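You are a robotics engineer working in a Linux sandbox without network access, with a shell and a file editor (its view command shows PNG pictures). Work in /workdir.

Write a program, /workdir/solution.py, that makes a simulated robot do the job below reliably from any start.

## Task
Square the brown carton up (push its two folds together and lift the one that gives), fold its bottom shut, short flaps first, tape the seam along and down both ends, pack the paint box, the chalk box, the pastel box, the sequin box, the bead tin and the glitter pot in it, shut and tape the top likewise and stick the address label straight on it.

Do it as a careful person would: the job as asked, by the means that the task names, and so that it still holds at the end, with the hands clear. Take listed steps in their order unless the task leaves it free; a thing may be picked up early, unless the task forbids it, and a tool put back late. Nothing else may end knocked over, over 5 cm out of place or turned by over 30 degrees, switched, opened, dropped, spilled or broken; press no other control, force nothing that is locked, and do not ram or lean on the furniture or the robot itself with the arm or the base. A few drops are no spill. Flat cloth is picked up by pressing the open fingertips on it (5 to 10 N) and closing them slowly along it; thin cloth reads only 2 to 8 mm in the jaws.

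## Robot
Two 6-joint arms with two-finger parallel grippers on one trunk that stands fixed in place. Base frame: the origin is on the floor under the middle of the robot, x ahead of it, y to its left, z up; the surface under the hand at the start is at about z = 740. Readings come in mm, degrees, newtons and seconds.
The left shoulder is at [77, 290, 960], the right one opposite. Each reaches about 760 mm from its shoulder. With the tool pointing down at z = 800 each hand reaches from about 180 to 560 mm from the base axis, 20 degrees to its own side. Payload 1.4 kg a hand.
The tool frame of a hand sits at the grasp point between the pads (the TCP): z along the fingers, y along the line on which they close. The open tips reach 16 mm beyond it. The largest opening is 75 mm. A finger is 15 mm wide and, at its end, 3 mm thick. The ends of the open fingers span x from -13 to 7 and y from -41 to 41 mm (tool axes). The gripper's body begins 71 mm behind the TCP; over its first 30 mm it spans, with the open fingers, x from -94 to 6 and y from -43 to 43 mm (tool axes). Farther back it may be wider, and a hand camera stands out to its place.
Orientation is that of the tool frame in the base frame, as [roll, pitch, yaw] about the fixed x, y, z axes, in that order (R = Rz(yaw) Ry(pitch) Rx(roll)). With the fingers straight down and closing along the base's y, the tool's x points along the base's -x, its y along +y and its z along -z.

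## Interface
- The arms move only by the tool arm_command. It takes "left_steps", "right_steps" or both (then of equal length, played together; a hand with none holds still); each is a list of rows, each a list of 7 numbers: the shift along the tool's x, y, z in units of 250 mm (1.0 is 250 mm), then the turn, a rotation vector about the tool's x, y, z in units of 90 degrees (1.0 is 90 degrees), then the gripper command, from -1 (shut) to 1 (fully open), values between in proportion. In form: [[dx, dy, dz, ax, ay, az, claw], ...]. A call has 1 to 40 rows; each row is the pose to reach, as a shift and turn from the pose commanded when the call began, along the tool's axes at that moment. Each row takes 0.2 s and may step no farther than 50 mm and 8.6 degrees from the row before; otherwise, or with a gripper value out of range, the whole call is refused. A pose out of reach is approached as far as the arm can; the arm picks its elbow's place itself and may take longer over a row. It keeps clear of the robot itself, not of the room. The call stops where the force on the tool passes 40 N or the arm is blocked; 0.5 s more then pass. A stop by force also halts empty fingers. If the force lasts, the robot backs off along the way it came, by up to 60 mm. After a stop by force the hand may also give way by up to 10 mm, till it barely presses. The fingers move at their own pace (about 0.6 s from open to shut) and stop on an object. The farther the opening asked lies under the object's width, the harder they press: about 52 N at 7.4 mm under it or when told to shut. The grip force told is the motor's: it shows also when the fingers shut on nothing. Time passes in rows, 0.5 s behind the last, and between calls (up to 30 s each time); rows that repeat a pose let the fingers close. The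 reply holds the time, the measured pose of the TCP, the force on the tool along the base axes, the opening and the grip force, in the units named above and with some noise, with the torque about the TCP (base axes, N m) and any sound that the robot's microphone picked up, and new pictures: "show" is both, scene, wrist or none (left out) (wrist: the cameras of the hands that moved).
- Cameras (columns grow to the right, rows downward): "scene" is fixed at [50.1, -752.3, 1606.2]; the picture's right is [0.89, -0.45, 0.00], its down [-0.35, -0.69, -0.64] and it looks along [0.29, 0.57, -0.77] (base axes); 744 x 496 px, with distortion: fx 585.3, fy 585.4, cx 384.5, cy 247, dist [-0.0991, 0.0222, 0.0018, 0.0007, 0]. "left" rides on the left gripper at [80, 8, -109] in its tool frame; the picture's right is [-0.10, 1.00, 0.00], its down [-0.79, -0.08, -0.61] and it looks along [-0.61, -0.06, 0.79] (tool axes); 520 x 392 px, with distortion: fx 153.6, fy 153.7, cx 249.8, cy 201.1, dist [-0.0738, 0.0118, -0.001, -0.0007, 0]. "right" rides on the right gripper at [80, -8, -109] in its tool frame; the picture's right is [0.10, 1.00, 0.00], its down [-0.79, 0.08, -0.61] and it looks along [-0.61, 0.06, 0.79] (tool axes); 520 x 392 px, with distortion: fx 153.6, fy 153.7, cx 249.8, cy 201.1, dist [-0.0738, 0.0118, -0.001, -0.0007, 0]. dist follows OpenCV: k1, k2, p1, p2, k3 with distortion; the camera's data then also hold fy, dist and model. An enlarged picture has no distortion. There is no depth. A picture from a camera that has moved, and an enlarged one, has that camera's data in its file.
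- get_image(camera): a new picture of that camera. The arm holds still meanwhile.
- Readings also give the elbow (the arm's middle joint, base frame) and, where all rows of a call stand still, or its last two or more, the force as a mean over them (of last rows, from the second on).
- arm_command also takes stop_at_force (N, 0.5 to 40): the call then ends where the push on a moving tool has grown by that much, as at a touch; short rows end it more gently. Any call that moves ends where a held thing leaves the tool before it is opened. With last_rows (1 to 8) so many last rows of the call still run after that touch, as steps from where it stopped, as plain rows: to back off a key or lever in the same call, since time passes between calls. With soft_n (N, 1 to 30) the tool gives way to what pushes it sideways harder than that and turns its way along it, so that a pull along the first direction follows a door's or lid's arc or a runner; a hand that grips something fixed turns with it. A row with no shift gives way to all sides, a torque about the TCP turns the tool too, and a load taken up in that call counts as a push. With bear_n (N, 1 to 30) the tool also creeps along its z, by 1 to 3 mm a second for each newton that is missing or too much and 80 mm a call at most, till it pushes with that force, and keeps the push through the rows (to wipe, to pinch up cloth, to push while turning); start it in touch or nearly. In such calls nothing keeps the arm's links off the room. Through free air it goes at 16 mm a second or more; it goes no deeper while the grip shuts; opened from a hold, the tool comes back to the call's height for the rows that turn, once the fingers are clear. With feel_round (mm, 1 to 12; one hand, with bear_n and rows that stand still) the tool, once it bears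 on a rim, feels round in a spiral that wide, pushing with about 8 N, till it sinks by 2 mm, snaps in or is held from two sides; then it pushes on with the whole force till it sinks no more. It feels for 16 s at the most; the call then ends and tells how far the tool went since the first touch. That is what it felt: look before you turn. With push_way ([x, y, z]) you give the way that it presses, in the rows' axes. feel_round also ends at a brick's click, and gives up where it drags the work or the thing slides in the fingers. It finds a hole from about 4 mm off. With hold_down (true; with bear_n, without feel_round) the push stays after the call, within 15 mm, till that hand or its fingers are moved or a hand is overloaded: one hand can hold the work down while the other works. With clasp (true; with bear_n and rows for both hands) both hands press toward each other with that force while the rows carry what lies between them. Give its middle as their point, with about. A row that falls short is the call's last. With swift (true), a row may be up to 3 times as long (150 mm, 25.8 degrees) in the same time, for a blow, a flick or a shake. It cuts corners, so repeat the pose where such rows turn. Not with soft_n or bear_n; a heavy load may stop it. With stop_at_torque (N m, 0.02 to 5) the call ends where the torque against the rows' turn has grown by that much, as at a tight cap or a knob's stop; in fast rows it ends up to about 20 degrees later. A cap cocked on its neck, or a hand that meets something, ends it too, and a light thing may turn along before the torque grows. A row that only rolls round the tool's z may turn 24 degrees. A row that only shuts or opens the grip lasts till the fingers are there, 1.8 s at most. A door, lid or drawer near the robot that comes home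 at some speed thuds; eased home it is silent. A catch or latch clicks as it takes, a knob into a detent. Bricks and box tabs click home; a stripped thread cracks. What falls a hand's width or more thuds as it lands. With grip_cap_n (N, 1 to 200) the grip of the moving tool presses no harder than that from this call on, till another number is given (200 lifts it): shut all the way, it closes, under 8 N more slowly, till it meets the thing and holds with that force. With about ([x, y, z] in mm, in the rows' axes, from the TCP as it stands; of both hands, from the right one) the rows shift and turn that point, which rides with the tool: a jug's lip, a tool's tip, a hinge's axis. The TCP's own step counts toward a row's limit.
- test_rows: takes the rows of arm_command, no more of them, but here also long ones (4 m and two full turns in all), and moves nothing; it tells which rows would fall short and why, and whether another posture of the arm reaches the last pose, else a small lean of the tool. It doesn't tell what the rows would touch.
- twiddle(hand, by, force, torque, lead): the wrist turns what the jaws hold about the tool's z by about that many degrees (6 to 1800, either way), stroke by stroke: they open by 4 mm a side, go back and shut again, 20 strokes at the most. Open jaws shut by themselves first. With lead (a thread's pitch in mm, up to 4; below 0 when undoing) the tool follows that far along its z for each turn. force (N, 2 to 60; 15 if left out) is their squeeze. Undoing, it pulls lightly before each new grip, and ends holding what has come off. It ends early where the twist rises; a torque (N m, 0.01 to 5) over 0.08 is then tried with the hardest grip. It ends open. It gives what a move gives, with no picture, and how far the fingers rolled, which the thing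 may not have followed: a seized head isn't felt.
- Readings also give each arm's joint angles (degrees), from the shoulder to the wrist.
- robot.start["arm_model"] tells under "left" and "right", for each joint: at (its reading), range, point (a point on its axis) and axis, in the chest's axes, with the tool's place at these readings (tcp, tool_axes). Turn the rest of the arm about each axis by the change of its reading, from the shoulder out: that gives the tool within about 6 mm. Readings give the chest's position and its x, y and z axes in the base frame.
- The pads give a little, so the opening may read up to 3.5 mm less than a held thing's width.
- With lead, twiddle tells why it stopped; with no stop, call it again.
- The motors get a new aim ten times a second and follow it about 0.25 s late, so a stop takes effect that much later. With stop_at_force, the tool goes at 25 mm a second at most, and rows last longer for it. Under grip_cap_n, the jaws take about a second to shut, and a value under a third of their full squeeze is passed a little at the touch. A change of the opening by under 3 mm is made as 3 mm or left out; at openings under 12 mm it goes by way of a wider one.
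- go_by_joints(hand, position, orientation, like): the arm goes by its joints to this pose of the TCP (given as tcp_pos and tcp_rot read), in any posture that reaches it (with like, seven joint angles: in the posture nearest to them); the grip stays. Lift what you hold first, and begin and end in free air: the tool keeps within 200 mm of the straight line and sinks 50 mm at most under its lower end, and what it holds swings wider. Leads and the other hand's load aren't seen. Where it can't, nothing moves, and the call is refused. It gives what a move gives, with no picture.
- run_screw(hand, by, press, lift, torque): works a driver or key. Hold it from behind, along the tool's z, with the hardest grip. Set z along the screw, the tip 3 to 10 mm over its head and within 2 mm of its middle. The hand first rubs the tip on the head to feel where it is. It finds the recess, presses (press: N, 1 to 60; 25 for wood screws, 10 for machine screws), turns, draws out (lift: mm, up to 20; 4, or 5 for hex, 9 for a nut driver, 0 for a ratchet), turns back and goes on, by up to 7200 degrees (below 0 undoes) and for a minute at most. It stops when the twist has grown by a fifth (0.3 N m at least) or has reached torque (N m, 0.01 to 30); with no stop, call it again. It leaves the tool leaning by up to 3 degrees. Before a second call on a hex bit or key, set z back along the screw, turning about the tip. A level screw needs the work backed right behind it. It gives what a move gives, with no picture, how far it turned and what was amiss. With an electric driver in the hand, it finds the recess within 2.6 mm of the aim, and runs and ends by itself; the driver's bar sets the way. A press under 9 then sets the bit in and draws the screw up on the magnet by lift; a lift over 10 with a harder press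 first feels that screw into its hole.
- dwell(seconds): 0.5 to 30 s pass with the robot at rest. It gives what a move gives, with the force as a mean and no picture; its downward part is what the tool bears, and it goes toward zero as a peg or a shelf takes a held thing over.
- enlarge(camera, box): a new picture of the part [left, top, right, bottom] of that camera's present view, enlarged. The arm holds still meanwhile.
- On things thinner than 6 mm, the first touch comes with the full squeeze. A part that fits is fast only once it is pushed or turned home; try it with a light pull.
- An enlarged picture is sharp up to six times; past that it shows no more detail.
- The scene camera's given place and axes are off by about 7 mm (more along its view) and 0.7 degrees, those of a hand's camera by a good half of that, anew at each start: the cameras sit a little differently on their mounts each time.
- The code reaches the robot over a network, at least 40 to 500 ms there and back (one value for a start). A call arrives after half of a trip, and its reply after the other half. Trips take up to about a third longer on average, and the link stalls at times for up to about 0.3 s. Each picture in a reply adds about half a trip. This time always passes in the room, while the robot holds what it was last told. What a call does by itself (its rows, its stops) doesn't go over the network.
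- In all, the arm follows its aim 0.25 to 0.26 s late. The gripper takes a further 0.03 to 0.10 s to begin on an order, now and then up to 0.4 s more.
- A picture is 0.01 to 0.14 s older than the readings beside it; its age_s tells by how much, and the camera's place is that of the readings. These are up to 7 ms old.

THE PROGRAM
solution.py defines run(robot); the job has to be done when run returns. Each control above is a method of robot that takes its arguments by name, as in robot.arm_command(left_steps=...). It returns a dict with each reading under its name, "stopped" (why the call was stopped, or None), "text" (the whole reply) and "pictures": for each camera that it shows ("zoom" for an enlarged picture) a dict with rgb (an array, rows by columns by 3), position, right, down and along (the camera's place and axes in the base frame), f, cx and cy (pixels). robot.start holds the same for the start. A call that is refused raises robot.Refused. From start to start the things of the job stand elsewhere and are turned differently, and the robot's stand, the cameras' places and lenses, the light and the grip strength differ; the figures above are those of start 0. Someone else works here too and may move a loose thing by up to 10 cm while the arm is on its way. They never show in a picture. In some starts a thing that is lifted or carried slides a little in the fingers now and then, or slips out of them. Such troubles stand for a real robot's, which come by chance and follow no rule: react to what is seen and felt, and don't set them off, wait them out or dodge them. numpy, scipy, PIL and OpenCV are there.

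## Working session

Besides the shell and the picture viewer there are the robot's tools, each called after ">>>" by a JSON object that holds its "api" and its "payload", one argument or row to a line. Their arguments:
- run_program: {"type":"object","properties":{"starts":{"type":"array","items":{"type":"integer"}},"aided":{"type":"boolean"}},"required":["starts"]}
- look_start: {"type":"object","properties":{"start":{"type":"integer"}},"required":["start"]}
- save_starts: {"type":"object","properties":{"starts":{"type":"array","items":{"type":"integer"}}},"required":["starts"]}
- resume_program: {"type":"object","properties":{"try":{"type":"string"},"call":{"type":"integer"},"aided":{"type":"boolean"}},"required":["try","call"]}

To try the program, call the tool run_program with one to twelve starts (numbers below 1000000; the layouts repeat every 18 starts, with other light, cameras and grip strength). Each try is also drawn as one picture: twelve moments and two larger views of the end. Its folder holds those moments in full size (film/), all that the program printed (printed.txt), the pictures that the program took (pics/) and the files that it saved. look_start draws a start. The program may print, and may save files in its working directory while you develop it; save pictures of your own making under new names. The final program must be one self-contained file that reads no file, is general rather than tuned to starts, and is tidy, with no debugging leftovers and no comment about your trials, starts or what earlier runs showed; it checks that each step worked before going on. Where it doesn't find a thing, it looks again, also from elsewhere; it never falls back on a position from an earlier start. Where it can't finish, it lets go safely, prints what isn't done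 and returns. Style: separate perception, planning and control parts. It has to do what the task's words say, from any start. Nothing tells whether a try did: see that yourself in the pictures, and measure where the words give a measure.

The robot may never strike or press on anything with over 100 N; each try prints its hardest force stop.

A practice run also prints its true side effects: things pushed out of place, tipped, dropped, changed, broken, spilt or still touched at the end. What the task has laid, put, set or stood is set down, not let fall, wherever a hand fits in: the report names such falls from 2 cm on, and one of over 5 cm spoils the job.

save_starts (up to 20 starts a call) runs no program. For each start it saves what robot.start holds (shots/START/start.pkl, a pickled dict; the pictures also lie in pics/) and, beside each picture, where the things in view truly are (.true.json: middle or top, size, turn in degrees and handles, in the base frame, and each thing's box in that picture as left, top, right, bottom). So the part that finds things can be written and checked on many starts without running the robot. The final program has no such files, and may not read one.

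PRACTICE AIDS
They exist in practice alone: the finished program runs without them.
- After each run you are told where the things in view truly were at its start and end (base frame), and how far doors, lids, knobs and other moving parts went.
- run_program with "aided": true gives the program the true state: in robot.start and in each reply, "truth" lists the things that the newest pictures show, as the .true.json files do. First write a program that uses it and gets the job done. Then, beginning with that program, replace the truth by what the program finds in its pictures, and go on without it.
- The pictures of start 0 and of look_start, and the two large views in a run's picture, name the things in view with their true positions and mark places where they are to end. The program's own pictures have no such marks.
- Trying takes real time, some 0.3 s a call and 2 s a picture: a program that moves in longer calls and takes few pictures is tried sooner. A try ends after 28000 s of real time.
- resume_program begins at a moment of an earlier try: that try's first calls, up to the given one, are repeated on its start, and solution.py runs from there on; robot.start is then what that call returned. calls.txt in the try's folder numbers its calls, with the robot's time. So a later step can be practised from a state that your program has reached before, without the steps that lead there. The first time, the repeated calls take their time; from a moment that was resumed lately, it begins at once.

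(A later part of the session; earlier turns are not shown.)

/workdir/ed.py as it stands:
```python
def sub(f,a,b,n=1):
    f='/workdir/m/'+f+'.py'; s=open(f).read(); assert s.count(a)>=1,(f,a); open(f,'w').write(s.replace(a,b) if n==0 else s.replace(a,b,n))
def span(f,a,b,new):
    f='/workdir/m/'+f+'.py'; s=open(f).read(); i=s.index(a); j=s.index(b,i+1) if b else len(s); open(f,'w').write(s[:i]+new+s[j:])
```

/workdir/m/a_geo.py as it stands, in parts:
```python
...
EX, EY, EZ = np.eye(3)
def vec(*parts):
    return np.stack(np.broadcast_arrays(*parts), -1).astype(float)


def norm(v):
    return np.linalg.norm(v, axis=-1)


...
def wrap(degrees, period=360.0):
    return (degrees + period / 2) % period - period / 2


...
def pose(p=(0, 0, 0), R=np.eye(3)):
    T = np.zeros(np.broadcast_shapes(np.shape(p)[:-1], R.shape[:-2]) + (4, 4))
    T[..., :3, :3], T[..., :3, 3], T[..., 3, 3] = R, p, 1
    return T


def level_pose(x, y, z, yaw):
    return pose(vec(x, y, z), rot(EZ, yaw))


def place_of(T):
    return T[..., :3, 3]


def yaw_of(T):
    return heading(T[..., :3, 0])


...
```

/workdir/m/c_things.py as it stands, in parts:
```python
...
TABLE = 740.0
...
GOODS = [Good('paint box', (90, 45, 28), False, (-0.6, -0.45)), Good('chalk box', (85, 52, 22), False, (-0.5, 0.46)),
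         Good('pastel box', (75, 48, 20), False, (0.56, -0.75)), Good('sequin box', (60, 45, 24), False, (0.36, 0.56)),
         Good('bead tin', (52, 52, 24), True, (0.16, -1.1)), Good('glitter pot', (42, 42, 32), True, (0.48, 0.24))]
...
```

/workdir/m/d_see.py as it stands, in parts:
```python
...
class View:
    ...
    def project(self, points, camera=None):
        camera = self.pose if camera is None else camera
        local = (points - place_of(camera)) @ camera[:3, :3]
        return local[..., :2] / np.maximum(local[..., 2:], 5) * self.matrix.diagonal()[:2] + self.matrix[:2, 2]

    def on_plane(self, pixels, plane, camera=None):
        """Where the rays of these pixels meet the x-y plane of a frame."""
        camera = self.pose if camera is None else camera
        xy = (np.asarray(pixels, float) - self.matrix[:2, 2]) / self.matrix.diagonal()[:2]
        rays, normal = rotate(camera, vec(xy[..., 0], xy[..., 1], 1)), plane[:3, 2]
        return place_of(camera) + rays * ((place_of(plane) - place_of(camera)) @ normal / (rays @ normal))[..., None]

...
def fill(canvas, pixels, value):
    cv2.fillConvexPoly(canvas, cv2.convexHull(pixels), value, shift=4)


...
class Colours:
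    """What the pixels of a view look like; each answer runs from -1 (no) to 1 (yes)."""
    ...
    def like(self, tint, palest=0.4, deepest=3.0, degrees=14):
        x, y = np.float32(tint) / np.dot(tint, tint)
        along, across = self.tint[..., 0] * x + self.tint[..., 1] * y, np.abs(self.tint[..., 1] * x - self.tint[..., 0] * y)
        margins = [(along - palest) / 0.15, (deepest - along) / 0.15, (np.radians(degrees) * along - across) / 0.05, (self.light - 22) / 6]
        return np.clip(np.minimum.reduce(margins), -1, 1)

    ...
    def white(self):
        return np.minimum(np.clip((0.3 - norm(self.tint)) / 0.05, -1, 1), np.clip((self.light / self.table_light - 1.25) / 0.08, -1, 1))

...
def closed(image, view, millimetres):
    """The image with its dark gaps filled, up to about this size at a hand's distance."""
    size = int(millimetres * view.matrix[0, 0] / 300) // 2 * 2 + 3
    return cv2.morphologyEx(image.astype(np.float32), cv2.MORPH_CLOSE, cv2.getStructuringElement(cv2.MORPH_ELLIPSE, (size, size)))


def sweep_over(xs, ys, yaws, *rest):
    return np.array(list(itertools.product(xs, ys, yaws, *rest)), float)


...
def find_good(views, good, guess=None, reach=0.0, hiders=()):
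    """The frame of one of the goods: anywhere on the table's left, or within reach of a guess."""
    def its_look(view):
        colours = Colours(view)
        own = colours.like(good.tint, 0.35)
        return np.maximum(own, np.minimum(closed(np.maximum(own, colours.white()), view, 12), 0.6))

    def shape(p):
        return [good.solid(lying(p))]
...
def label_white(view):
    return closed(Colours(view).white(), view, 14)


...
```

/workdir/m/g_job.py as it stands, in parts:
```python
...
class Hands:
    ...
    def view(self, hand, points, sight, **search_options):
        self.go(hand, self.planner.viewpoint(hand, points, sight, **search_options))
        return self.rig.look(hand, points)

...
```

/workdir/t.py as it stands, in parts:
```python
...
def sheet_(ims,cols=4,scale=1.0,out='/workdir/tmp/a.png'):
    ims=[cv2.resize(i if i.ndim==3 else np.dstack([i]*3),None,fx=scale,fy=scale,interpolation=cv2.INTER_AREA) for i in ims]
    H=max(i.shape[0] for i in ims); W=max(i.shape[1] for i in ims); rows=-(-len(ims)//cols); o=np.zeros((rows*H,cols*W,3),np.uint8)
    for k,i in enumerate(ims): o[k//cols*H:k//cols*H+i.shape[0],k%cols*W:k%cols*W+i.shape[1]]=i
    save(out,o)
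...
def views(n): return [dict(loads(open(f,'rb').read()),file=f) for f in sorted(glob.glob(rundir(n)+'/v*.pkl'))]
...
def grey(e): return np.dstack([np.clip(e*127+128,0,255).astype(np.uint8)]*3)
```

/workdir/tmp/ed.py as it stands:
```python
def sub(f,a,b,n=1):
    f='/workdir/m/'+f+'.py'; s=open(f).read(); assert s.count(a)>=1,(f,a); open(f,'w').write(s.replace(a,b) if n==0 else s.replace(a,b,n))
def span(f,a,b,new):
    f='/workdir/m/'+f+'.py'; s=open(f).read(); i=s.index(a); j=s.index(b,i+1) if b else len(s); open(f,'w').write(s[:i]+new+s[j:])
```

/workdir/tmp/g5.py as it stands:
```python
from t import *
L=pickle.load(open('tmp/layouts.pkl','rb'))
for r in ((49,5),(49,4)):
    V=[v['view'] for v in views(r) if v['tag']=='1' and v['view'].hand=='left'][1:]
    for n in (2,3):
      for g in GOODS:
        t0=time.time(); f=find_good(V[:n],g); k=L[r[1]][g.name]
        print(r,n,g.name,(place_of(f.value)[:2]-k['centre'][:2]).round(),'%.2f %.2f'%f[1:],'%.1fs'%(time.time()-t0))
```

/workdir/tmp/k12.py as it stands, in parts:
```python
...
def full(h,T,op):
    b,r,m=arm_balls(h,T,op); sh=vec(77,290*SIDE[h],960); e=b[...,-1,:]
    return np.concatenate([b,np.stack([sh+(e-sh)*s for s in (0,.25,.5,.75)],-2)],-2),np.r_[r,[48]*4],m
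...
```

View /workdir/tmp/a.png

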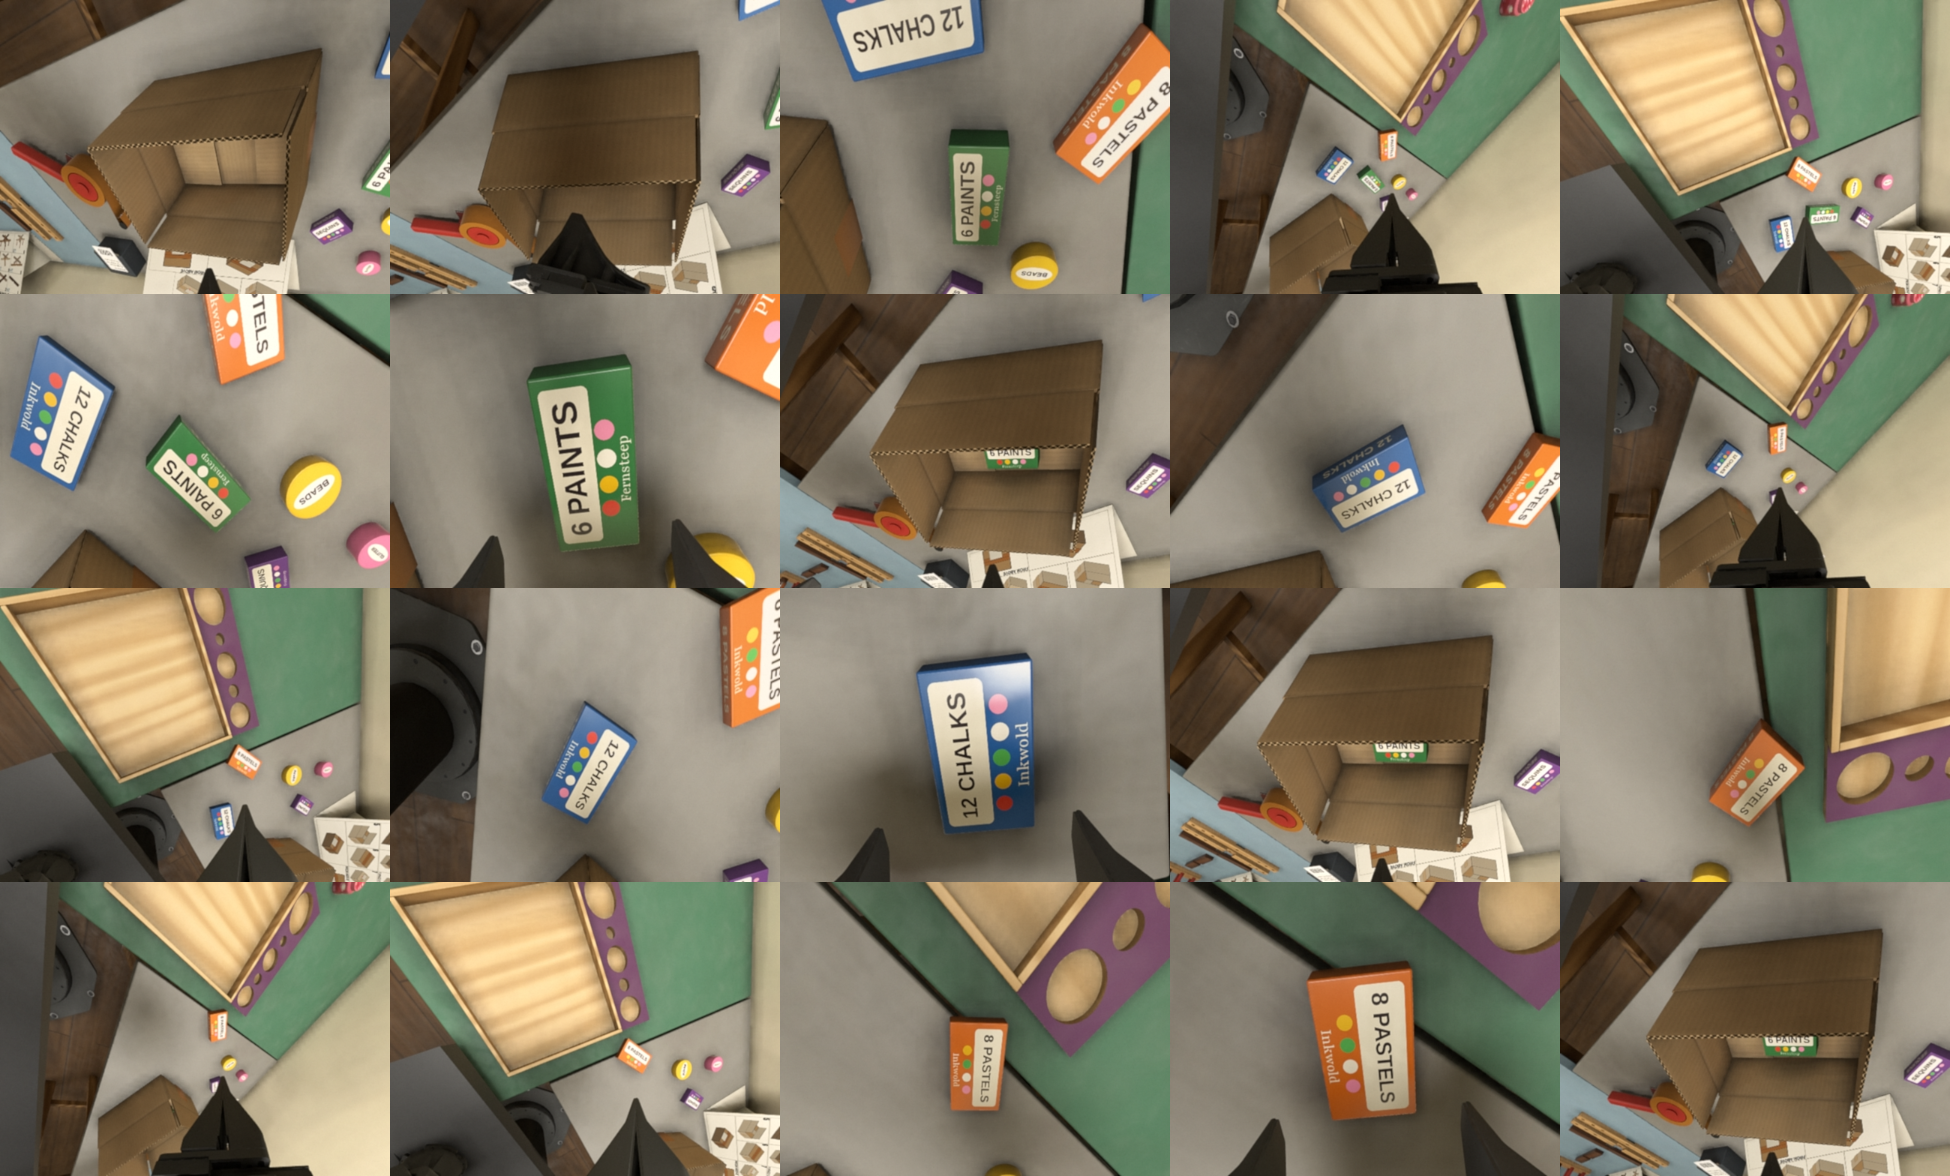

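```bash
cd /workdir; ./py - <<'E'
from ed import *
sub('d_see','''        own = colours.like(good.tint, 0.35)
        return np.maximum(own, np.minimum(closed(np.maximum(own, colours.white()), view, 12), 0.6))
''','''        own = colours.like(good.tint, 0.35)
        printed = np.maximum(enclosed(closed(own, view, 8) > 0), closed(np.maximum(own, colours.white()), view, 5))
        return np.maximum(own, np.minimum(printed, 0.6))
''')
sub('d_see','''def sweep_over(''','''def enclosed(mask):
    """1 on the mask and in its holes, else -1."""
    contours, _ = cv2.findContours(mask.astype(np.uint8), cv2.RETR_EXTERNAL, cv2.CHAIN_APPROX_SIMPLE)
    return cv2.drawContours(np.full(mask.shape, -1, np.float32), contours, -1, 1, cv2.FILLED)


def sweep_over(''')
E
cat > tmp/g6.py <<'E'
from t import *
ims=[]
for v in views(64):
    w=v['view']
    if w.hand!='left': continue
    for g in GOODS:
        k=v['truth'].get(g.name)
        if not k: continue
        c=vec(*k['centre']); u=w.project(c)
        if norm(u-(260,196))<70 and norm(c-place_of(w.pose))<330 and c[2]<760:
            f=find_good([w],g,level_pose(c[0]+8,c[1]-5,TABLE,0),110)
            print(v['file'][-8:],g.name,_ if 0 else np.r_[place_of(f.value)[:2]-c[:2],wrap(yaw_of(f.value)-k['yaw'],180)],'%.2f %.2f'%f[1:])
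E
./py tmp/g6.py; ./py tmp/g5.py | awk '{print}' | cut -c1-70
```

```text
v380.pkl paint box [-3.3 -0.1 -1.4] 0.64 0.93
v382.pkl paint box [-2.5  0.5 -0.1] 0.52 0.97
v398.pkl chalk box [-3.1  1.5 -0.7] 0.25 0.95
v404.pkl chalk box [-2.5  0.4 -0.3] 0.62 0.94
v406.pkl chalk box [-3.5 -0.3 -0.6] 0.38 0.96
v422.pkl pastel box [-2.8  2.8 -0.1] 0.48 0.95
v428.pkl pastel box [-3.5 -0.7 -1. ] 0.63 0.94
v430.pkl pastel box [-2.6 -0.3 -0.7] 0.68 0.97
v448.pkl sequin box [-2.8  2.7 -0.5] 0.39 0.96
v470.pkl sequin box [-0.4 -1.5 -1. ] 0.53 0.92
v472.pkl sequin box [-3.6 -1.5 -0.9] 0.68 0.95
v490.pkl bead tin [ -1.3  -0.6 -73.5] 0.76 0.96
v530.pkl glitter pot [ -3.5  -1.2 -84.1] 0.79 0.92
v532.pkl glitter pot [ -3.3  -1.1 -83.6] 0.73 0.96
(49, 5) 2 paint box [-2. -8.] 0.52 0.85 1.7s
(49, 5) 2 chalk box [-1. -8.] 0.66 0.88 1.8s
(49, 5) 2 pastel box [-3. -7.] 0.45 0.56 1.7s
(49, 5) 2 sequin box [-5. -6.] 0.60 0.85 1.7s
(49, 5) 2 bead tin [-6. -7.] 0.69 0.85 1.5s
(49, 5) 2 glitter pot [-3. -7.] 0.77 0.88 1.4s
(49, 5) 3 paint box [-2. -8.] 0.49 0.85 1.8s
(49, 5) 3 chalk box [-1. -8.] 0.62 0.88 2.1s
(49, 5) 3 pastel box [-3. -7.] 0.45 0.62 2.2s
(49, 5) 3 sequin box [-5. -7.] 0.58 0.82 1.8s
(49, 5) 3 bead tin [-6. -7.] 0.67 0.83 1.8s
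(49, 5) 3 glitter pot [-2. -7.] 0.76 0.84 1.6s
(49, 4) 2 paint box [-11.   2.] 0.40 0.79 1.1s
(49, 4) 2 chalk box [-2. -2.] 0.38 0.73 1.4s
(49, 4) 2 pastel box [-2. -0.] 0.49 0.85 1.2s
(49, 4) 2 sequin box [-7.  2.] 0.42 0.48 1.1s
(49, 4) 2 bead tin [-5.  1.] 0.59 0.79 1.4s
(49, 4) 2 glitter pot [-9.  3.] 0.76 0.75 1.2s
(49, 4) 3 paint box [-5. -1.] 0.39 0.85 1.7s
(49, 4) 3 chalk box [-3. -2.] 0.32 0.82 2.2s
(49, 4) 3 pastel box [-3.  0.] 0.44 0.85 1.7s
(49, 4) 3 sequin box [-8.  1.] 0.41 0.68 1.7s
(49, 4) 3 bead tin [-6.  1.] 0.56 0.81 2.5s
(49, 4) 3 glitter pot [-9. -0.] 0.71 0.76 2.5s
```

```bash
cd /workdir; ./py - <<'E'
from t import *
ims=[]
for v in views(64):
    n=v['file'][-7:-4]
    if n in ('398','406','448'):
        w=v['view']; good=GOODS[3 if n=='448' else 1]; c=Colours(w); own=c.like(good.tint,0.35)
        printed = np.maximum(enclosed(closed(own, w, 8) > 0), closed(np.maximum(own, c.white()), w, 5))
        ims+=[w.rgb,grey(own),grey(np.maximum(own,np.minimum(printed,.6)))]
sheet_(ims,3,0.7)
E
```

```text
(no output)
```

View /workdir/tmp/a.png

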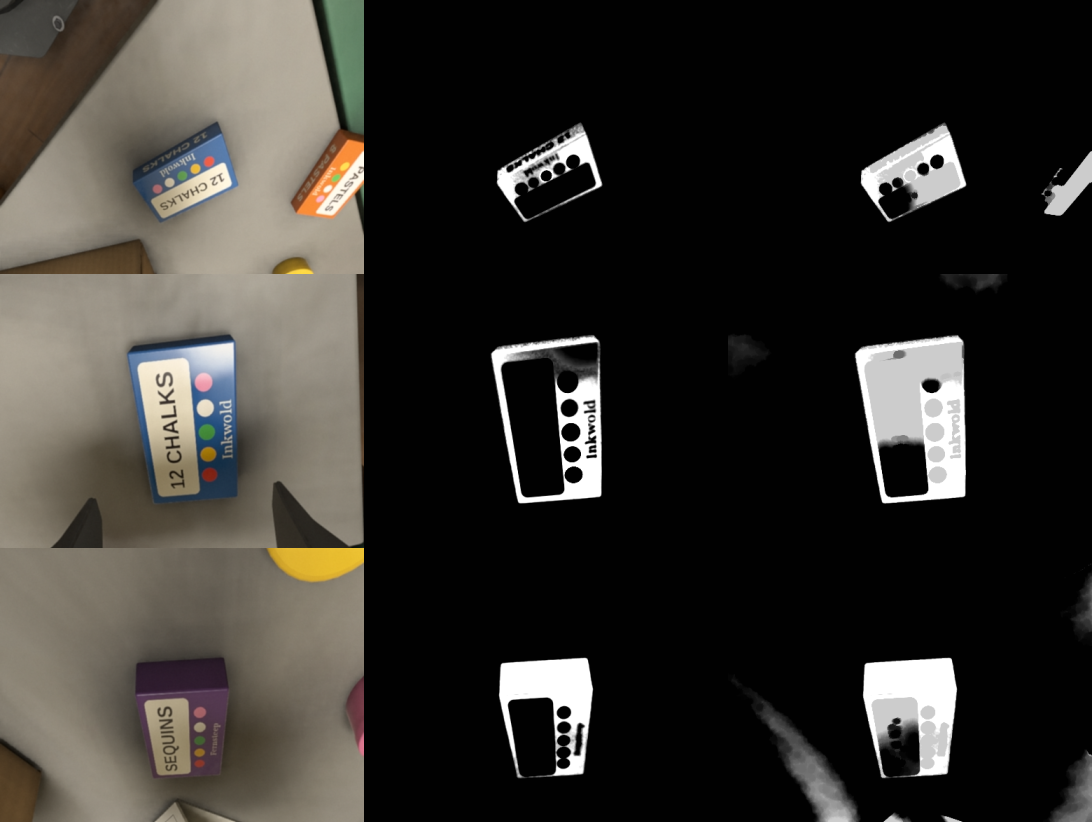

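```bash
cd /workdir; ./py - <<'E'
from ed import *
sub('d_see','''        printed = np.maximum(enclosed(closed(own, view, 8) > 0), closed(np.maximum(own, colours.white()), view, 5))
''','''        printed = np.maximum(hulls(own > 0, view, 150), closed(np.maximum(own, colours.white()), view, 5))
''')
span('d_see','def enclosed(mask)','def sweep_over(','''def hulls(mask, view, millimetres):
    """1 within the convex hull of each patch of the mask that is no larger than this on the table, else -1."""
    image = np.full(mask.shape, -1, np.float32)
    for contour in cv2.findContours(mask.astype(np.uint8), cv2.RETR_EXTERNAL, cv2.CHAIN_APPROX_SIMPLE)[0]:
        if np.ptp(view.on_plane(contour[:, 0], pose(TABLE * EZ)), axis=0).max() < millimetres:
            fill(image, 16 * contour, 1)
    return image


''')
E
./py tmp/g6.py;  ./py tmp/g5.py | awk '{print}' | cut -c1-70 | grep ') 2'; ./mk
```

```text
v380.pkl paint box [-3.1 -0.9 -1.4] 0.66 0.94
v382.pkl paint box [-2.5  0.7  0.1] 0.68 0.97
v398.pkl chalk box [-3.2  1.5 -0.8] 0.58 0.95
v404.pkl chalk box [-2.5  0.4 -0.4] 0.64 0.94
v406.pkl chalk box [-3.5 -0.4 -0.6] 0.65 0.96
v422.pkl pastel box [-4.3  2.   0.2] 0.55 0.94
v428.pkl pastel box [-3.9 -0.1 -1. ] 0.65 0.94
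v430.pkl pastel box [-2.9 -0.  -0.6] 0.70 0.97
v448.pkl sequin box [-3.2  2.4 -0.4] 0.67 0.96
v470.pkl sequin box [-1.  -0.8 -1. ] 0.56 0.93
v472.pkl sequin box [-3.6 -1.6 -0.9] 0.69 0.95
v490.pkl bead tin [ -1.4  -0.7 -65.8] 0.77 0.96
v530.pkl glitter pot [ -3.6  -1.  -85.9] 0.80 0.94
v532.pkl glitter pot [ -3.1  -1.6 -88.9] 0.74 0.95
(49, 5) 2 paint box [-3. -7.] 0.60 0.87 1.2s
(49, 5) 2 chalk box [-2. -7.] 0.67 0.88 1.1s
(49, 5) 2 pastel box [-3. -7.] 0.45 0.56 1.3s
(49, 5) 2 sequin box [-5. -6.] 0.64 0.85 1.2s
(49, 5) 2 bead tin [-6. -7.] 0.71 0.85 1.5s
(49, 5) 2 glitter pot [-2. -7.] 0.78 0.86 1.7s
(49, 4) 2 paint box [-5. -1.] 0.49 0.79 1.5s
(49, 4) 2 chalk box [-3. -2.] 0.51 0.75 1.5s
(49, 4) 2 pastel box [-3.  0.] 0.51 0.86 1.5s
(49, 4) 2 sequin box [-5.  2.] 0.44 0.47 1.7s
(49, 4) 2 bead tin [-5.  1.] 0.60 0.79 1.4s
(49, 4) 2 glitter pot [-10.   2.] 0.76 0.75 1.5s
23:13:50
```

>>> {"api": "run_program", "payload": {
  "starts": [0,1,2,3],
  "aided": true
}}

```text
start 0: the program ran to its end; ended at 234 s after 116 calls; force stops 0; side effects: none; picture: runs/066_start0/film.png
truly, at the start (base frame, mm): brown carton middle [262.0, -102.0, 742.0], turned -89.0 degrees; paint box middle [388.0, 121.0, 754.0], turned -3.0 degrees; brown carton inside top [218.0, -103.0, 828.0], turned -89.0 degrees; chalk box middle [224.0, 132.0, 751.0], turned 129.0 degrees; pastel box middle [233.0, 252.0, 750.0], turned 140.0 degrees; sequin box middle [472.0, 220.0, 752.0], turned -160.0 degrees; bead tin middle [609.0, 114.0, 752.0], turned 107.0 degrees; glitter pot middle [499.0, 135.0, 756.0], turned 63.0 degrees; address label middle [602.0, -460.0, 815.0], turned -83.0 degrees; brown carton left top flap middle [351.0, -65.0, 749.0],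 turned to 0.0 degrees (shut 90.0, open 0.0); brown carton left wall middle [261.0, -67.0, 749.0], turned to 2.0 degrees (shut 90.0, open 0.0); brown carton front top flap middle [356.0, -100.0, 742.0], turned to 0.0 degrees (shut 90.0, open 0.0); brown carton left bottom flap middle [171.0, -69.0, 749.0], turned to 0.0 degrees (shut 90.0, open 0.0); brown carton front bottom flap middle [168.0, -105.0, 742.0], turned to 0.0 degrees (shut 90.0, open 0.0); brown carton back top flap middle [360.0, -270.0, 752.0], turned to 0.0 degrees (shut 90.0, open 0.0); brown carton back wall middle [266.0, -272.0, 752.0], turned to 178.0 degrees (shut 90.0, open 0.0)
truly, at the end (base frame, mm): brown carton middle [262.0, -102.0, 742.0], turned -89.0 degrees; paint box middle [388.0, 121.0, 754.0], turned -3.0 degrees; brown carton inside top [218.0, -103.0, 828.0], turned -89.0 degrees; chalk box middle [224.0, 132.0, 751.0], turned 129.0 degrees; pastel box middle [233.0, 252.0, 750.0], turned 140.0 degrees; sequin box middle [472.0, 220.0, 752.0], turned -160.0 degrees; bead tin middle [609.0, 114.0, 752.0], turned 107.0 degrees; glitter pot middle [499.0, 135.0, 756.0], turned 63.0 degrees; address label middle [602.0, -460.0, 815.0], turned -83.0 degrees; label feeder middle [628.0, -456.0, 777.0], turned -83.0 degrees; carton leaflet middle [635.0, -153.0, 873.0], turned -95.0 degrees; brown carton left wall middle [261.0, -67.0, 749.0], turned to 2.0 degrees (shut 90.0, open 0.0); brown carton left bottom flap middle [171.0, -69.0, 749.0], turned to 0.0 degrees (shut 90.0, open 0.0); brown carton left top flap middle [351.0, -65.0, 749.0], turned to 0.0 degrees (shut 90.0, open 0.0); red tape gun middle [350.0, -508.0, 769.0], turned 13.0 degrees; brown carton front bottom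 flap middle [168.0, -105.0, 742.0], turned to 0.0 degrees (shut 90.0, open 0.0)
truly, parts that move: brown carton left top flap turns from 90 (shut) to 0 (open) degrees: 0 at the start, 0 to 0 on the way, 0 at the end; brown carton left wall turns from 90 (shut) to 0 (open) degrees: 2 at the start, 2 to 2 on the way, 2 at the end; brown carton front top flap turns from 90 (shut) to 0 (open) degrees: 0 at the start, 0 to 0 on the way, 0 at the end; brown carton left bottom flap turns from 90 (shut) to 0 (open) degrees: 0 at the start, 0 to 0 on the way, 0 at the end; brown carton front bottom flap turns from 90 (shut) to 0 (open) degrees: 0 at the start, 0 to 0 on the way, 0 at the end; brown carton back top flap turns from 90 (shut) to 0 (open) degrees: 0 at the start, 0 to 0 on the way, 0 at the end; brown carton back wall turns from 90 (shut) to 0 (open) degrees: 178 at the start, 178 to 178 on the way, 178 at the end; brown carton right top flap turns from 90 (shut) to 0 (open) degrees: -0 at the start, -0 to -0 on the way, -0 at the end
Trying to find the things: the label was not found
Trying to find the things: the label was not found
Trying to find the things: the label was not found
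Trying to find the things: the label was not found

start 1: the program ran to its end; ended at 173 s after 86 calls; force stops 0; side effects: none; picture: runs/066_start1/film.png
truly, at the start (base frame, mm): paint box middle [375.0, 103.0, 754.0], turned 100.0 degrees; brown carton inside top [352.0, -80.0, 829.0], turned -95.0 degrees; chalk box middle [485.0, 208.0, 751.0], turned 10.0 degrees; pastel box middle [291.0, 223.0, 750.0], turned 163.0 degrees; sequin box middle [646.0, 139.0, 752.0], turned 13.0 degrees; bead tin middle [484.0, 107.0, 752.0], turned -22.0 degrees; glitter pot middle [263.0, 132.0, 756.0], turned 42.0 degrees; address label middle [642.0, -438.0, 815.0], turned -98.0 degrees; brown carton back wall middle [383.0, -253.0, 752.0], turned to 178.0 degrees (shut 90.0, open 0.0); brown carton back bottom flap middle [289.0, -246.0, 752.0], turned to 0.0 degrees (shut 90.0, open 0.0); brown carton right wall middle [380.0, -289.0, 745.0], turned to 2.0 degrees (shut 90.0, open 0.0); brown carton right bottom flap middle [290.0, -281.0, 745.0], turned to -0.0 degrees (shut 90.0, open 0.0); brown carton front bottom flap middle [303.0, -76.0, 742.0], turned to 0.0 degrees (shut 90.0, open 0.0); brown carton back top flap middle [476.0, -261.0, 752.0], turned to 0.0 degrees (shut 90.0, open 0.0); brown carton left wall middle [400.0, -49.0, 749.0], turned to 2.0 degrees (shut 90.0, open 0.0); brown carton left bottom flap middle [310.0, -42.0, 749.0], turned to 0.0 degrees (shut 90.0, open 0.0)
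truly, at the end (base frame, mm): paint box middle [375.0, 103.0, 754.0], turned 100.0 degrees; brown carton inside top [352.0, -80.0, 829.0], turned -95.0 degrees; chalk box middle [485.0, 208.0, 751.0], turned 10.0 degrees; pastel box middle [291.0, 223.0, 750.0], turned 163.0 degrees; sequin box middle [646.0, 139.0, 752.0], turned 13.0 degrees; bead tin middle [484.0, 107.0, 752.0], turned -22.0 degrees; glitter pot middle [263.0, 132.0, 756.0], turned 42.0 degrees; address label middle [642.0, -438.0, 815.0], turned -98.0 degrees; brown carton back bottom flap middle [289.0, -246.0, 752.0], turned to 0.0 degrees (shut 90.0, open 0.0); brown carton back wall middle [383.0, -253.0, 752.0], turned to 178.0 degrees (shut 90.0, open 0.0); brown carton right bottom flap middle [290.0, -281.0, 745.0], turned to -0.0 degrees (shut 90.0, open 0.0); brown carton right wall middle [380.0, -289.0, 745.0], turned to 2.0 degrees (shut 90.0, open 0.0); brown carton left bottom flap middle [310.0, -42.0, 749.0], turned to 0.0 degrees (shut 90.0, open 0.0); brown carton back top flap middle [476.0, -261.0, 752.0], turned to 0.0 degrees (shut 90.0, open 0.0); brown carton front bottom flap middle [303.0, -76.0, 742.0], turned to 0.0 degrees (shut 90.0, open 0.0); red tape gun middle [392.0, -452.0, 769.0], turned 21.0 degrees
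truly, parts that move: brown carton back wall turns from 90 (shut) to 0 (open) degrees: 178 at the start, 178 to 178 on the way, 178 at the end; brown carton back bottom flap turns from 90 (shut) to 0 (open) degrees: 0 at the start, 0 to 0 on the way, 0 at the end; brown carton right wall turns from 90 (shut) to 0 (open) degrees: 2 at the start, 2 to 2 on the way, 2 at the end; brown carton right bottom flap turns from 90 (shut) to 0 (open) degrees: -0 at the start, -0 to -0 on the way, -0 at the end; brown carton front bottom flap turns from 90 (shut) to 0 (open) degrees: 0 at the start, 0 to 0 on the way, 0 at the end; brown carton back top flap turns from 90 (shut) to 0 (open) degrees: 0 at the start, 0 to 0 on the way, 0 at the end; brown carton left wall turns from 90 (shut) to 0 (open) degrees: 2 at the start, 2 to 2 on the way, 2 at the end; brown carton left bottom flap turns from 90 (shut) to 0 (open) degrees: 0 at the start, 0 to 0 on the way, 0 at the end
Trying to square the carton up: the right arm has no room to lift the right fold
Trying to square the carton up: the right arm has no room to lift the right fold
Trying to square the carton up: the right arm has no room to lift the right fold
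Trying to square the carton up: the right arm has no room to lift the right fold

start 2: the program ran to its end; ended at 703 s after 259 calls; force stops 0; side effects: gift tray was pushed out of place; picture: runs/066_start2/film.png
truly, at the start (base frame, mm): brown carton middle [382.0, -3.0, 742.0], turned -107.0 degrees; paint box middle [491.0, 204.0, 754.0], turned 76.0 degrees; brown carton inside top [339.0, 10.0, 828.0], turned -107.0 degrees; chalk box middle [339.0, 202.0, 751.0], turned -43.0 degrees; pastel box middle [363.0, 325.0, 750.0], turned -98.0 degrees; sequin box middle [547.0, 358.0, 752.0], turned -8.0 degrees; bead tin middle [655.0, 336.0, 752.0], turned -130.0 degrees; glitter pot middle [263.0, 344.0, 756.0], turned 101.0 degrees; address label middle [668.0, -367.0, 815.0], turned -80.0 degrees; brown carton front bottom flap middle [292.0, 24.0, 742.0], turned to 0.0 degrees (shut 90.0, open 0.0); brown carton left bottom flap middle [306.0, 57.0, 749.0], turned to 0.0 degrees (shut 90.0, open 0.0); brown carton back bottom flap middle [243.0, -139.0, 752.0], turned to 0.0 degrees (shut 90.0, open 0.0); brown carton left wall middle [392.0, 31.0, 749.0], turned to 2.0 degrees (shut 90.0, open 0.0); brown carton back wall middle [333.0, -166.0, 752.0], turned to 178.0 degrees (shut 90.0, open 0.0); brown carton right bottom flap middle [237.0, -174.0, 745.0], turned to -0.0 degrees (shut 90.0, open 0.0); brown carton right wall middle [323.0, -200.0, 745.0], turned to 2.0 degrees (shut 90.0, open 0.0)
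truly, at the end (base frame, mm): brown carton middle [373.0, -106.0, 876.0], turned -44.0 degrees; paint box middle [515.0, 456.0, 754.0], turned 95.0 degrees; brown carton inside top [433.0, -43.0, 921.0], turned -44.0 degrees; chalk box middle [368.0, 414.0, 751.0], turned 7.0 degrees; pastel box middle [368.0, 479.0, 750.0], turned -88.0 degrees; sequin box middle [575.0, 449.0, 752.0], turned -61.0 degrees; bead tin middle [655.0, 336.0, 752.0], turned -130.0 degrees; glitter pot middle [263.0, 344.0, 756.0], turned 101.0 degrees; address label middle [668.0, -367.0, 815.0], turned -80.0 degrees; brown carton front bottom flap middle [372.0, -107.0, 970.0], turned to -1.4 degrees (shut 90.0, open 0.0); brown carton right bottom flap middle [493.0, -99.0, 922.0], turned to 91.6 degrees (shut 90.0, open 0.0); brown carton back bottom flap middle [498.0, 16.0, 970.0], turned to -1.2 degrees (shut 90.0, open 0.0); brown carton left bottom flap middle [377.0, 8.0, 922.0], turned to 91.0 degrees (shut 90.0, open 0.0); brown carton right wall middle [523.0, -130.0, 876.0], turned to 87.8 degrees (shut 90.0, open 0.0); brown carton back wall middle [497.0, 15.0, 876.0], turned to 92.2 degrees (shut 90.0, open 0.0); brown carton left wall middle [347.0, 39.0, 876.0], turned to 87.8 degrees (shut 90.0, open 0.0)
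truly, parts that move: brown carton front bottom flap turns from 90 (shut) to 0 (open) degrees: 0 at the start, -2.8 to 5 on the way, -1.4 at the end; brown carton left bottom flap turns from 90 (shut) to 0 (open) degrees: 0 at the start, 0 to 150.4 on the way, 91 at the end; brown carton back bottom flap turns from 90 (shut) to 0 (open) degrees: 0 at the start, -2.6 to 0 on the way, -1.2 at the end; brown carton left wall turns from 90 (shut) to 0 (open) degrees: 2 at the start, 2 to 105.5 on the way, 87.8 at the end; brown carton back wall turns from 90 (shut) to 0 (open) degrees: 178 at the start, 45 to 178 on the way, 92.2 at the end; brown carton right bottom flap turns from 90 (shut) to 0 (open) degrees: -0 at the start, -0 to 151.3 on the way, 91.6 at the end; brown carton right wall turns from 90 (shut) to 0 (open) degrees: 2 at the start, 2 to 135 on the way, 87.8 at the end; brown carton back top flap turns from 90 (shut) to 0 (open) degrees: 0 at the start, 0 to 0 on the way, 0 at the end
Trying to fold the long bottom flaps: the fingers missed the flap
Trying to fold the long bottom flaps: the fingers missed the flap
Trying to fold the long bottom flaps: the fingers missed the flap
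Trying to fold the long bottom flaps: the fingers missed the flap

start 3: the program ran to its end; ended at 258 s after 114 calls; force stops 0; side effects: none; picture: runs/066_start3/film.png
truly, at the start (base frame, mm): paint box middle [536.0, 273.0, 754.0], turned 88.0 degrees; brown carton inside top [348.0, 63.0, 828.0], turned -82.0 degrees; chalk box middle [374.0, 247.0, 751.0], turned -2.0 degrees; pastel box middle [426.0, 363.0, 750.0], turned -40.0 degrees; sequin box middle [384.0, 454.0, 752.0], turned -22.0 degrees; bead tin middle [543.0, 376.0, 752.0], turned -118.0 degrees; glitter pot middle [692.0, 393.0, 756.0], turned -40.0 degrees; address label middle [711.0, -349.0, 815.0], turned -59.0 degrees; brown carton back bottom flap middle [323.0, -112.0, 752.0], turned to 0.0 degrees (shut 90.0, open 0.0); brown carton front bottom flap middle [299.0, 56.0, 742.0], turned to 0.0 degrees (shut 90.0, open 0.0); brown carton left bottom flap middle [298.0, 91.0, 749.0], turned to 0.0 degrees (shut 90.0, open 0.0); brown carton right bottom flap middle [332.0, -147.0, 745.0], turned to -0.0 degrees (shut 90.0, open 0.0); brown carton back wall middle [416.0, -99.0, 752.0], turned to 178.0 degrees (shut 90.0, open 0.0); brown carton left wall middle [387.0, 104.0, 749.0], turned to 2.0 degrees (shut 90.0, open 0.0); brown carton back top flap middle [509.0, -86.0, 752.0], turned to 0.0 degrees (shut 90.0, open 0.0); brown carton front top flap middle [485.0, 82.0, 742.0], turned to 0.0 degrees (shut 90.0, open 0.0)
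truly, at the end (base frame, mm): paint box middle [536.0, 273.0, 754.0], turned 88.0 degrees; brown carton inside top [348.0, 63.0, 828.0], turned -82.0 degrees; chalk box middle [374.0, 247.0, 751.0], turned -2.0 degrees; pastel box middle [426.0, 363.0, 750.0], turned -40.0 degrees; sequin box middle [384.0, 454.0, 752.0], turned -22.0 degrees; bead tin middle [543.0, 376.0, 752.0], turned -118.0 degrees; glitter pot middle [692.0, 393.0, 756.0], turned -40.0 degrees; address label middle [711.0, -349.0, 815.0], turned -59.0 degrees; label feeder middle [734.0, -336.0, 777.0], turned -59.0 degrees; red tape gun middle [434.0, -377.0, 769.0], turned 8.0 degrees; brown carton left bottom flap middle [298.0, 91.0, 749.0], turned to 0.0 degrees (shut 90.0, open 0.0); brown carton right top flap middle [510.0, -121.0, 745.0], turned to -0.0 degrees (shut 90.0, open 0.0); brown carton left wall middle [387.0, 104.0, 749.0], turned to 2.0 degrees (shut 90.0, open 0.0); brown carton front bottom flap middle [299.0, 56.0, 742.0], turned to 0.0 degrees (shut 90.0, open 0.0); brown carton back top flap middle [509.0, -86.0, 752.0], turned to 0.0 degrees (shut 90.0, open 0.0); brown carton right wall middle [421.0, -134.0, 745.0], turned to 2.0 degrees (shut 90.0, open 0.0)
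truly, parts that move: brown carton back bottom flap turns from 90 (shut) to 0 (open) degrees: 0 at the start, 0 to 0 on the way, 0 at the end; brown carton front bottom flap turns from 90 (shut) to 0 (open) degrees: 0 at the start, 0 to 0 on the way, 0 at the end; brown carton left bottom flap turns from 90 (shut) to 0 (open) degrees: 0 at the start, 0 to 0 on the way, 0 at the end; brown carton right bottom flap turns from 90 (shut) to 0 (open) degrees: -0 at the start, -0 to -0 on the way, -0 at the end; brown carton back wall turns from 90 (shut) to 0 (open) degrees: 178 at the start, 178 to 178 on the way, 178 at the end; brown carton left wall turns from 90 (shut) to 0 (open) degrees: 2 at the start, 2 to 2 on the way, 2 at the end; brown carton back top flap turns from 90 (shut) to 0 (open) degrees: 0 at the start, 0 to 0 on the way, 0 at the end; brown carton front top flap turns from 90 (shut) to 0 (open) degrees: 0 at the start, 0 to 0 on the way, 0 at the end
Trying to find the things: the label was not found
Trying to find the things: the label was not found
Trying to find the things: the label was not found
Trying to find the things: the label was not found
```

```bash
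cd /workdir; for s in 0 1 2 3; do RUN=066_start$s N=26 W=150 ./L | grep -v "TROUBLE.*label was" | awk '!seen[$0]++'; done
```

```text
runs/066_start0
== 0 calibrate call 0 t 0 real 0
== 1 find the things call 40 t 77 real 76
 SEE 44 tube [310.3 -102.1 1.5] 2 | front [262.0, -102.0, 742.0] yaw -89.0 tilt 0 mid [264 -187 747] yaw 1.4 bb:0 fb:0 ft:0 lb:0 lt:0 lw:2
 SEE 48 gun [499.2 -525.2 13.9] err [-0.3 -2.2 0.9]
 fit [602 -457 10] 0.21 0.95
 fit [604 -464 7] 0.51 0.92
 fit [756 -583 -48] -1.00 0.77
 fit [605 -321 -24] -1.00 0.11
 fit [310 -108 2 -4] 0.56 0.98
 SEE 66 tube [309.9 -108.5 1.9] 4 | front [262.0, -102.0, 742.0] yaw -89.0 tilt 0 bb:0 fb:0 ft:0 lb:0 lt:0 lw:2 rb:-0
 SEE 68 gun [500.6 -524.5 14.2] err [1.1 -2.3 1.2]
 fit [591 -322 -29] -0.84 0.06
 fit [604 -464 8] 0.55 0.93
 fit [765 -533 -26] -1.00 0.73
 fit [611 -324 -21] -1.00 0.12
 SEE 84 tube [300.8 -108.9 1.3] 5 | front [262.0, -102.0, 742.0] yaw -89.0 tilt 0 mid [264 -187 747] yaw 1.4 bb:0 fb:0 ft:0 lb:0 lt:0 lw:2 rb:-0
 SEE 86 gun [500 -522.8 14.4] err [0.4 -1.2 1.4]
 fit [601 -457 10] 0.14 0.94
 fit [604 -464 8] 0.52 0.92
 fit [753 -570 -42] -1.00 0.79
 fit [617 -316 -28] -1.00 0.09
 SEE 102 tube [305.6 -108.8 0.9] 5 | front [262.0, -102.0, 742.0] yaw -89.0 tilt 0 mid [264 -187 747] yaw 1.4 bb:0 fb:0 ft:0 lb:0 lt:0 lw:2 rb:-0
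 SEE 104 gun [500.1 -522.5 14.5] err [0.4 -1 1.5]
runs/066_start1
== 0 calibrate call 0 t 0 real 0
== 1 find the things call 38 t 71 real 69
 SEE 42 tube [400.1 -80.2 -5 ] 2 | front [397.0, -84.0, 742.0] yaw -95.0 tilt 0 mid [390 -169 747] yaw -4.8 bb:0 fb:0 lb:0 lt:0 lw:2 rb:-0
 SEE 46 gun [544.9 -441 22.3] err [2.9 4.1 1.3]
 SEE 50 label [643.5 -433.4 -6.8] err [1.5 4.6 1.2]
 fit [375 102 104] 0.55 0.40
 fit [372 120 89] 0.25 0.44
 fit [481 210 5] 0.50 0.83
 fit [464 213 -13] 0.20 0.87
 fit [289 223 157] 0.42 0.84
 fit [277 232 148] 0.16 0.88
 fit [635 140 139] 0.39 0.70
 fit [610 143 -8] 0.06 0.74
 fit [480 110 6] 0.59 0.78
 fit [478 113 -0] 0.57 0.78
 fit [644 136 -11] -0.39 0.70
== 2 square the carton up call 54 t 105 real 107
 SEE 58 tube [399.6 -85.3 -3.7] 4 | front [397.0, -84.0, 742.0] yaw -95.0 tilt 0 mid [390 -169 747] yaw -4.8 bb:0 bt:0 fb:0 lb:0 lt:0 lw:2 rb:-0
 TROUBLE 58 the right arm has no room to lift the right fold 5 ['attempt:1909', 'square_up:1927', 'break_open:1940', 'plan_lift:1186', 'solve:1077']
 SEE 66 tube [400.1 -85.8 -3.8] 4 | front [397.0, -84.0, 742.0] yaw -95.0 tilt 0 mid [390 -169 747] yaw -4.8 bb:0 fb:0 ft:0 lb:0 lt:0 lw:2 rb:-0
 TROUBLE 66 the right arm has no room to lift the right fold 5 ['attempt:1909', 'square_up:1927', 'break_open:1940', 'plan_lift:1186', 'solve:1077']
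 SEE 74 tube [401 -85.2 -4 ] 4 | front [397.0, -84.0, 742.0] yaw -95.0 tilt 0 mid [390 -169 747] yaw -4.8 bb:0 fb:0 ft:0 lb:0 lt:0 lw:2 rb:-0
 TROUBLE 74 the right arm has no room to lift the right fold 5 ['attempt:1909', 'square_up:1927', 'break_open:1940', 'plan_lift:1186', 'solve:1077']
 SEE 82 tube [400.5 -85.7 -4 ] 4 | front [397.0, -84.0, 742.0] yaw -95.0 tilt 0 mid [390 -169 747] yaw -4.8 bb:0 bt:0 fb:0 lb:0 lt:0 lw:2 rb:-0
 TROUBLE 82 the right arm has no room to lift the right fold 5 ['attempt:1909', 'square_up:1927', 'break_open:1940', 'plan_lift:1186', 'solve:1077']
== end call 86 t 173 real 158 views 31
runs/066_start2
== 0 calibrate call 0 t 0 real 0
== 1 find the things call 38 t 82 real 72
 SEE 42 tube [383.6 -2.2 -17 ] 2 | front [382.0, -3.0, 742.0] yaw -107.0 tilt 0 mid [357.5 -84.5 747 ] yaw -16.6 bb:0 fb:0 ft:0 lb:0 lt:0 lw:2 rb:-0
 SEE 46 gun [583.9 -456.8 2.9] err [-3 3.6 -0.1]
 SEE 50 label [665.4 -367.2 9.8] err [-2.6 -0.2 -0.2]
 fit [489 206 77] 0.42 0.85
 fit [487 210 63] 0.34 0.87
 fit [336 203 137] 0.46 0.85
 fit [324 212 130] 0.24 0.88
 fit [364 324 82] 0.27 0.87
 fit [360 307 94] 0.03 0.84
 fit [543 360 -5] 0.52 0.85
 fit [526 361 -3] 0.26 0.83
 fit [649 338 -4] 0.56 0.81
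 fit [372 323 14] -0.03 0.86
 fit [548 359 -4] -0.04 0.81
== 2 square the carton up call 54 t 119 real 110
 SEE 58 tube [383 -4.4 -16.5] 4 | front [382.0, -3.0, 742.0] yaw -107.0 tilt 0 mid [357.5 -84.5 747 ] yaw -16.6 bb:0 bt:0 fb:0 lb:0 lw:2 rb:-0 rt:-0
 SEE 80 tube [420 104.7 -16.2] 36 | front [413.0, 94.0, 742.0] yaw -105.0 tilt 0 mid [396 33 799.5] yaw -15.3 bb:0 bt:0 lb:1 lw:41 rb:-0 rt:-0
 SEE 94 tube [434.5 192 -12.5] 39 | front [430.0, 189.0, 742.0] yaw -102.0 tilt 0 mid [417.5 126.5 799.5] yaw -11.7 bb:0 bt:0 lb:1 lw:41 rb:-0 rt:-0
 SEE 108 tube [448.2 266.1 -4.8] 38 | front [444.0, 261.0, 742.0] yaw -94.0 tilt 0 mid [439 196 799] yaw -4.3 bb:0 bt:0 lb:2 lw:40 rb:-0 rt:-0
 SEE 122 tube [453.6 253.3 4.3] 92 | front [451.0, 251.0, 742.0] yaw -86.0 tilt 0 mid [451 256.5 828.5] yaw 3.8 bb:0 bt:0 lb:1 lw:94 rb:-0 rt:-0
== 3 stand it bottom up call 122 t 356 real 297
 SEE 134 carton [422.3 -48.9 -7 ] [0 0 0 17] | front [334.0, -48.0, 876.0] yaw -97.0 tilt 90 mid [421 -49 876] yaw -7.1 bb:0 fb:0 lb:1 lw:96 rb:-0 rt:
== 4 fold the short bottom flaps call 134 t 402 real 331
 SEE 138 carton [423.8 -46.9 -6.7] [0 0 0 16] | front [334.0, -48.0, 876.0] yaw -97.0 tilt 90 mid [421 -49 876] yaw -7.1 bb:0 fb:0 lb:1 lw:96 rb:-0
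runs/066_start3
== 0 calibrate call 0 t 0 real 0
== 1 find the things call 38 t 80 real 73
 SEE 42 tube [390.3 70.6 8.1] 2 | bb:0 fb:0 ft:0 lb:0 lt:0 lw:2 rb:-0
 SEE 46 gun [579.4 -397.7 9.1] err [-2.3 6.6 1.1]
 fit [705 -344 29] 0.33 0.96
 fit [711 -348 33] 0.48 0.91
 fit [737 -319 42] -0.49 0.87
 fit [740 -323 37] 0.26 0.89
 SEE 64 tube [391.8 71.9 8.7] 4 | front [392.0, 69.0, 742.0] yaw -82.0 tilt 0 bb:0 fb:0 ft:0 lb:0 lt:0 lw:2 rb:-0
 SEE 66 gun [577.6 -400.3 8.8] err [-4 5 0.8]
 fit [705 -343 27] 0.34 0.95
 fit [711 -348 33] 0.49 0.91
 fit [749 -310 44] -0.53 0.83
 fit [740 -322 38] 0.25 0.88
 SEE 82 tube [391.4 70.3 8.7] 5 | front [392.0, 69.0, 742.0] yaw -82.0 tilt 0 bb:0 bt:0 fb:0 ft:0 lb:0 lt:0 lw:2 rb:-0
 SEE 84 gun [578.6 -400 8.8] err [-3 5.4 0.8]
 fit [705 -343 27] 0.35 0.95
 fit [712 -349 32] 0.48 0.92
 fit [714 -337 33] 0.05 0.91
 fit [735 -325 38] 0.26 0.88
 SEE 100 tube [390.8 72.4 8.6] 4 | front [392.0, 69.0, 742.0] yaw -82.0 tilt 0 bb:0 fb:0 ft:0 lb:0 lt:0 lw:2 rb:-0
 SEE 102 gun [578.8 -401.6 8.5] err [-2.6 4.4 0.5]
 fit [705 -343 28] 0.36 0.94
```

```bash
cd /workdir; ./py - <<'E'
from t import *
ims=[]
for s in (0,3):
    V=[v for v in views((66,s)) if v['tag']=='1' and v['view'].hand=='right'][3:7]
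    for v in V[:3]:
        w=v['view']; ims+=[w.rgb,grey(label_white(w))]
sheet_(ims,6,0.55)
E
```

```text
(no output)
```

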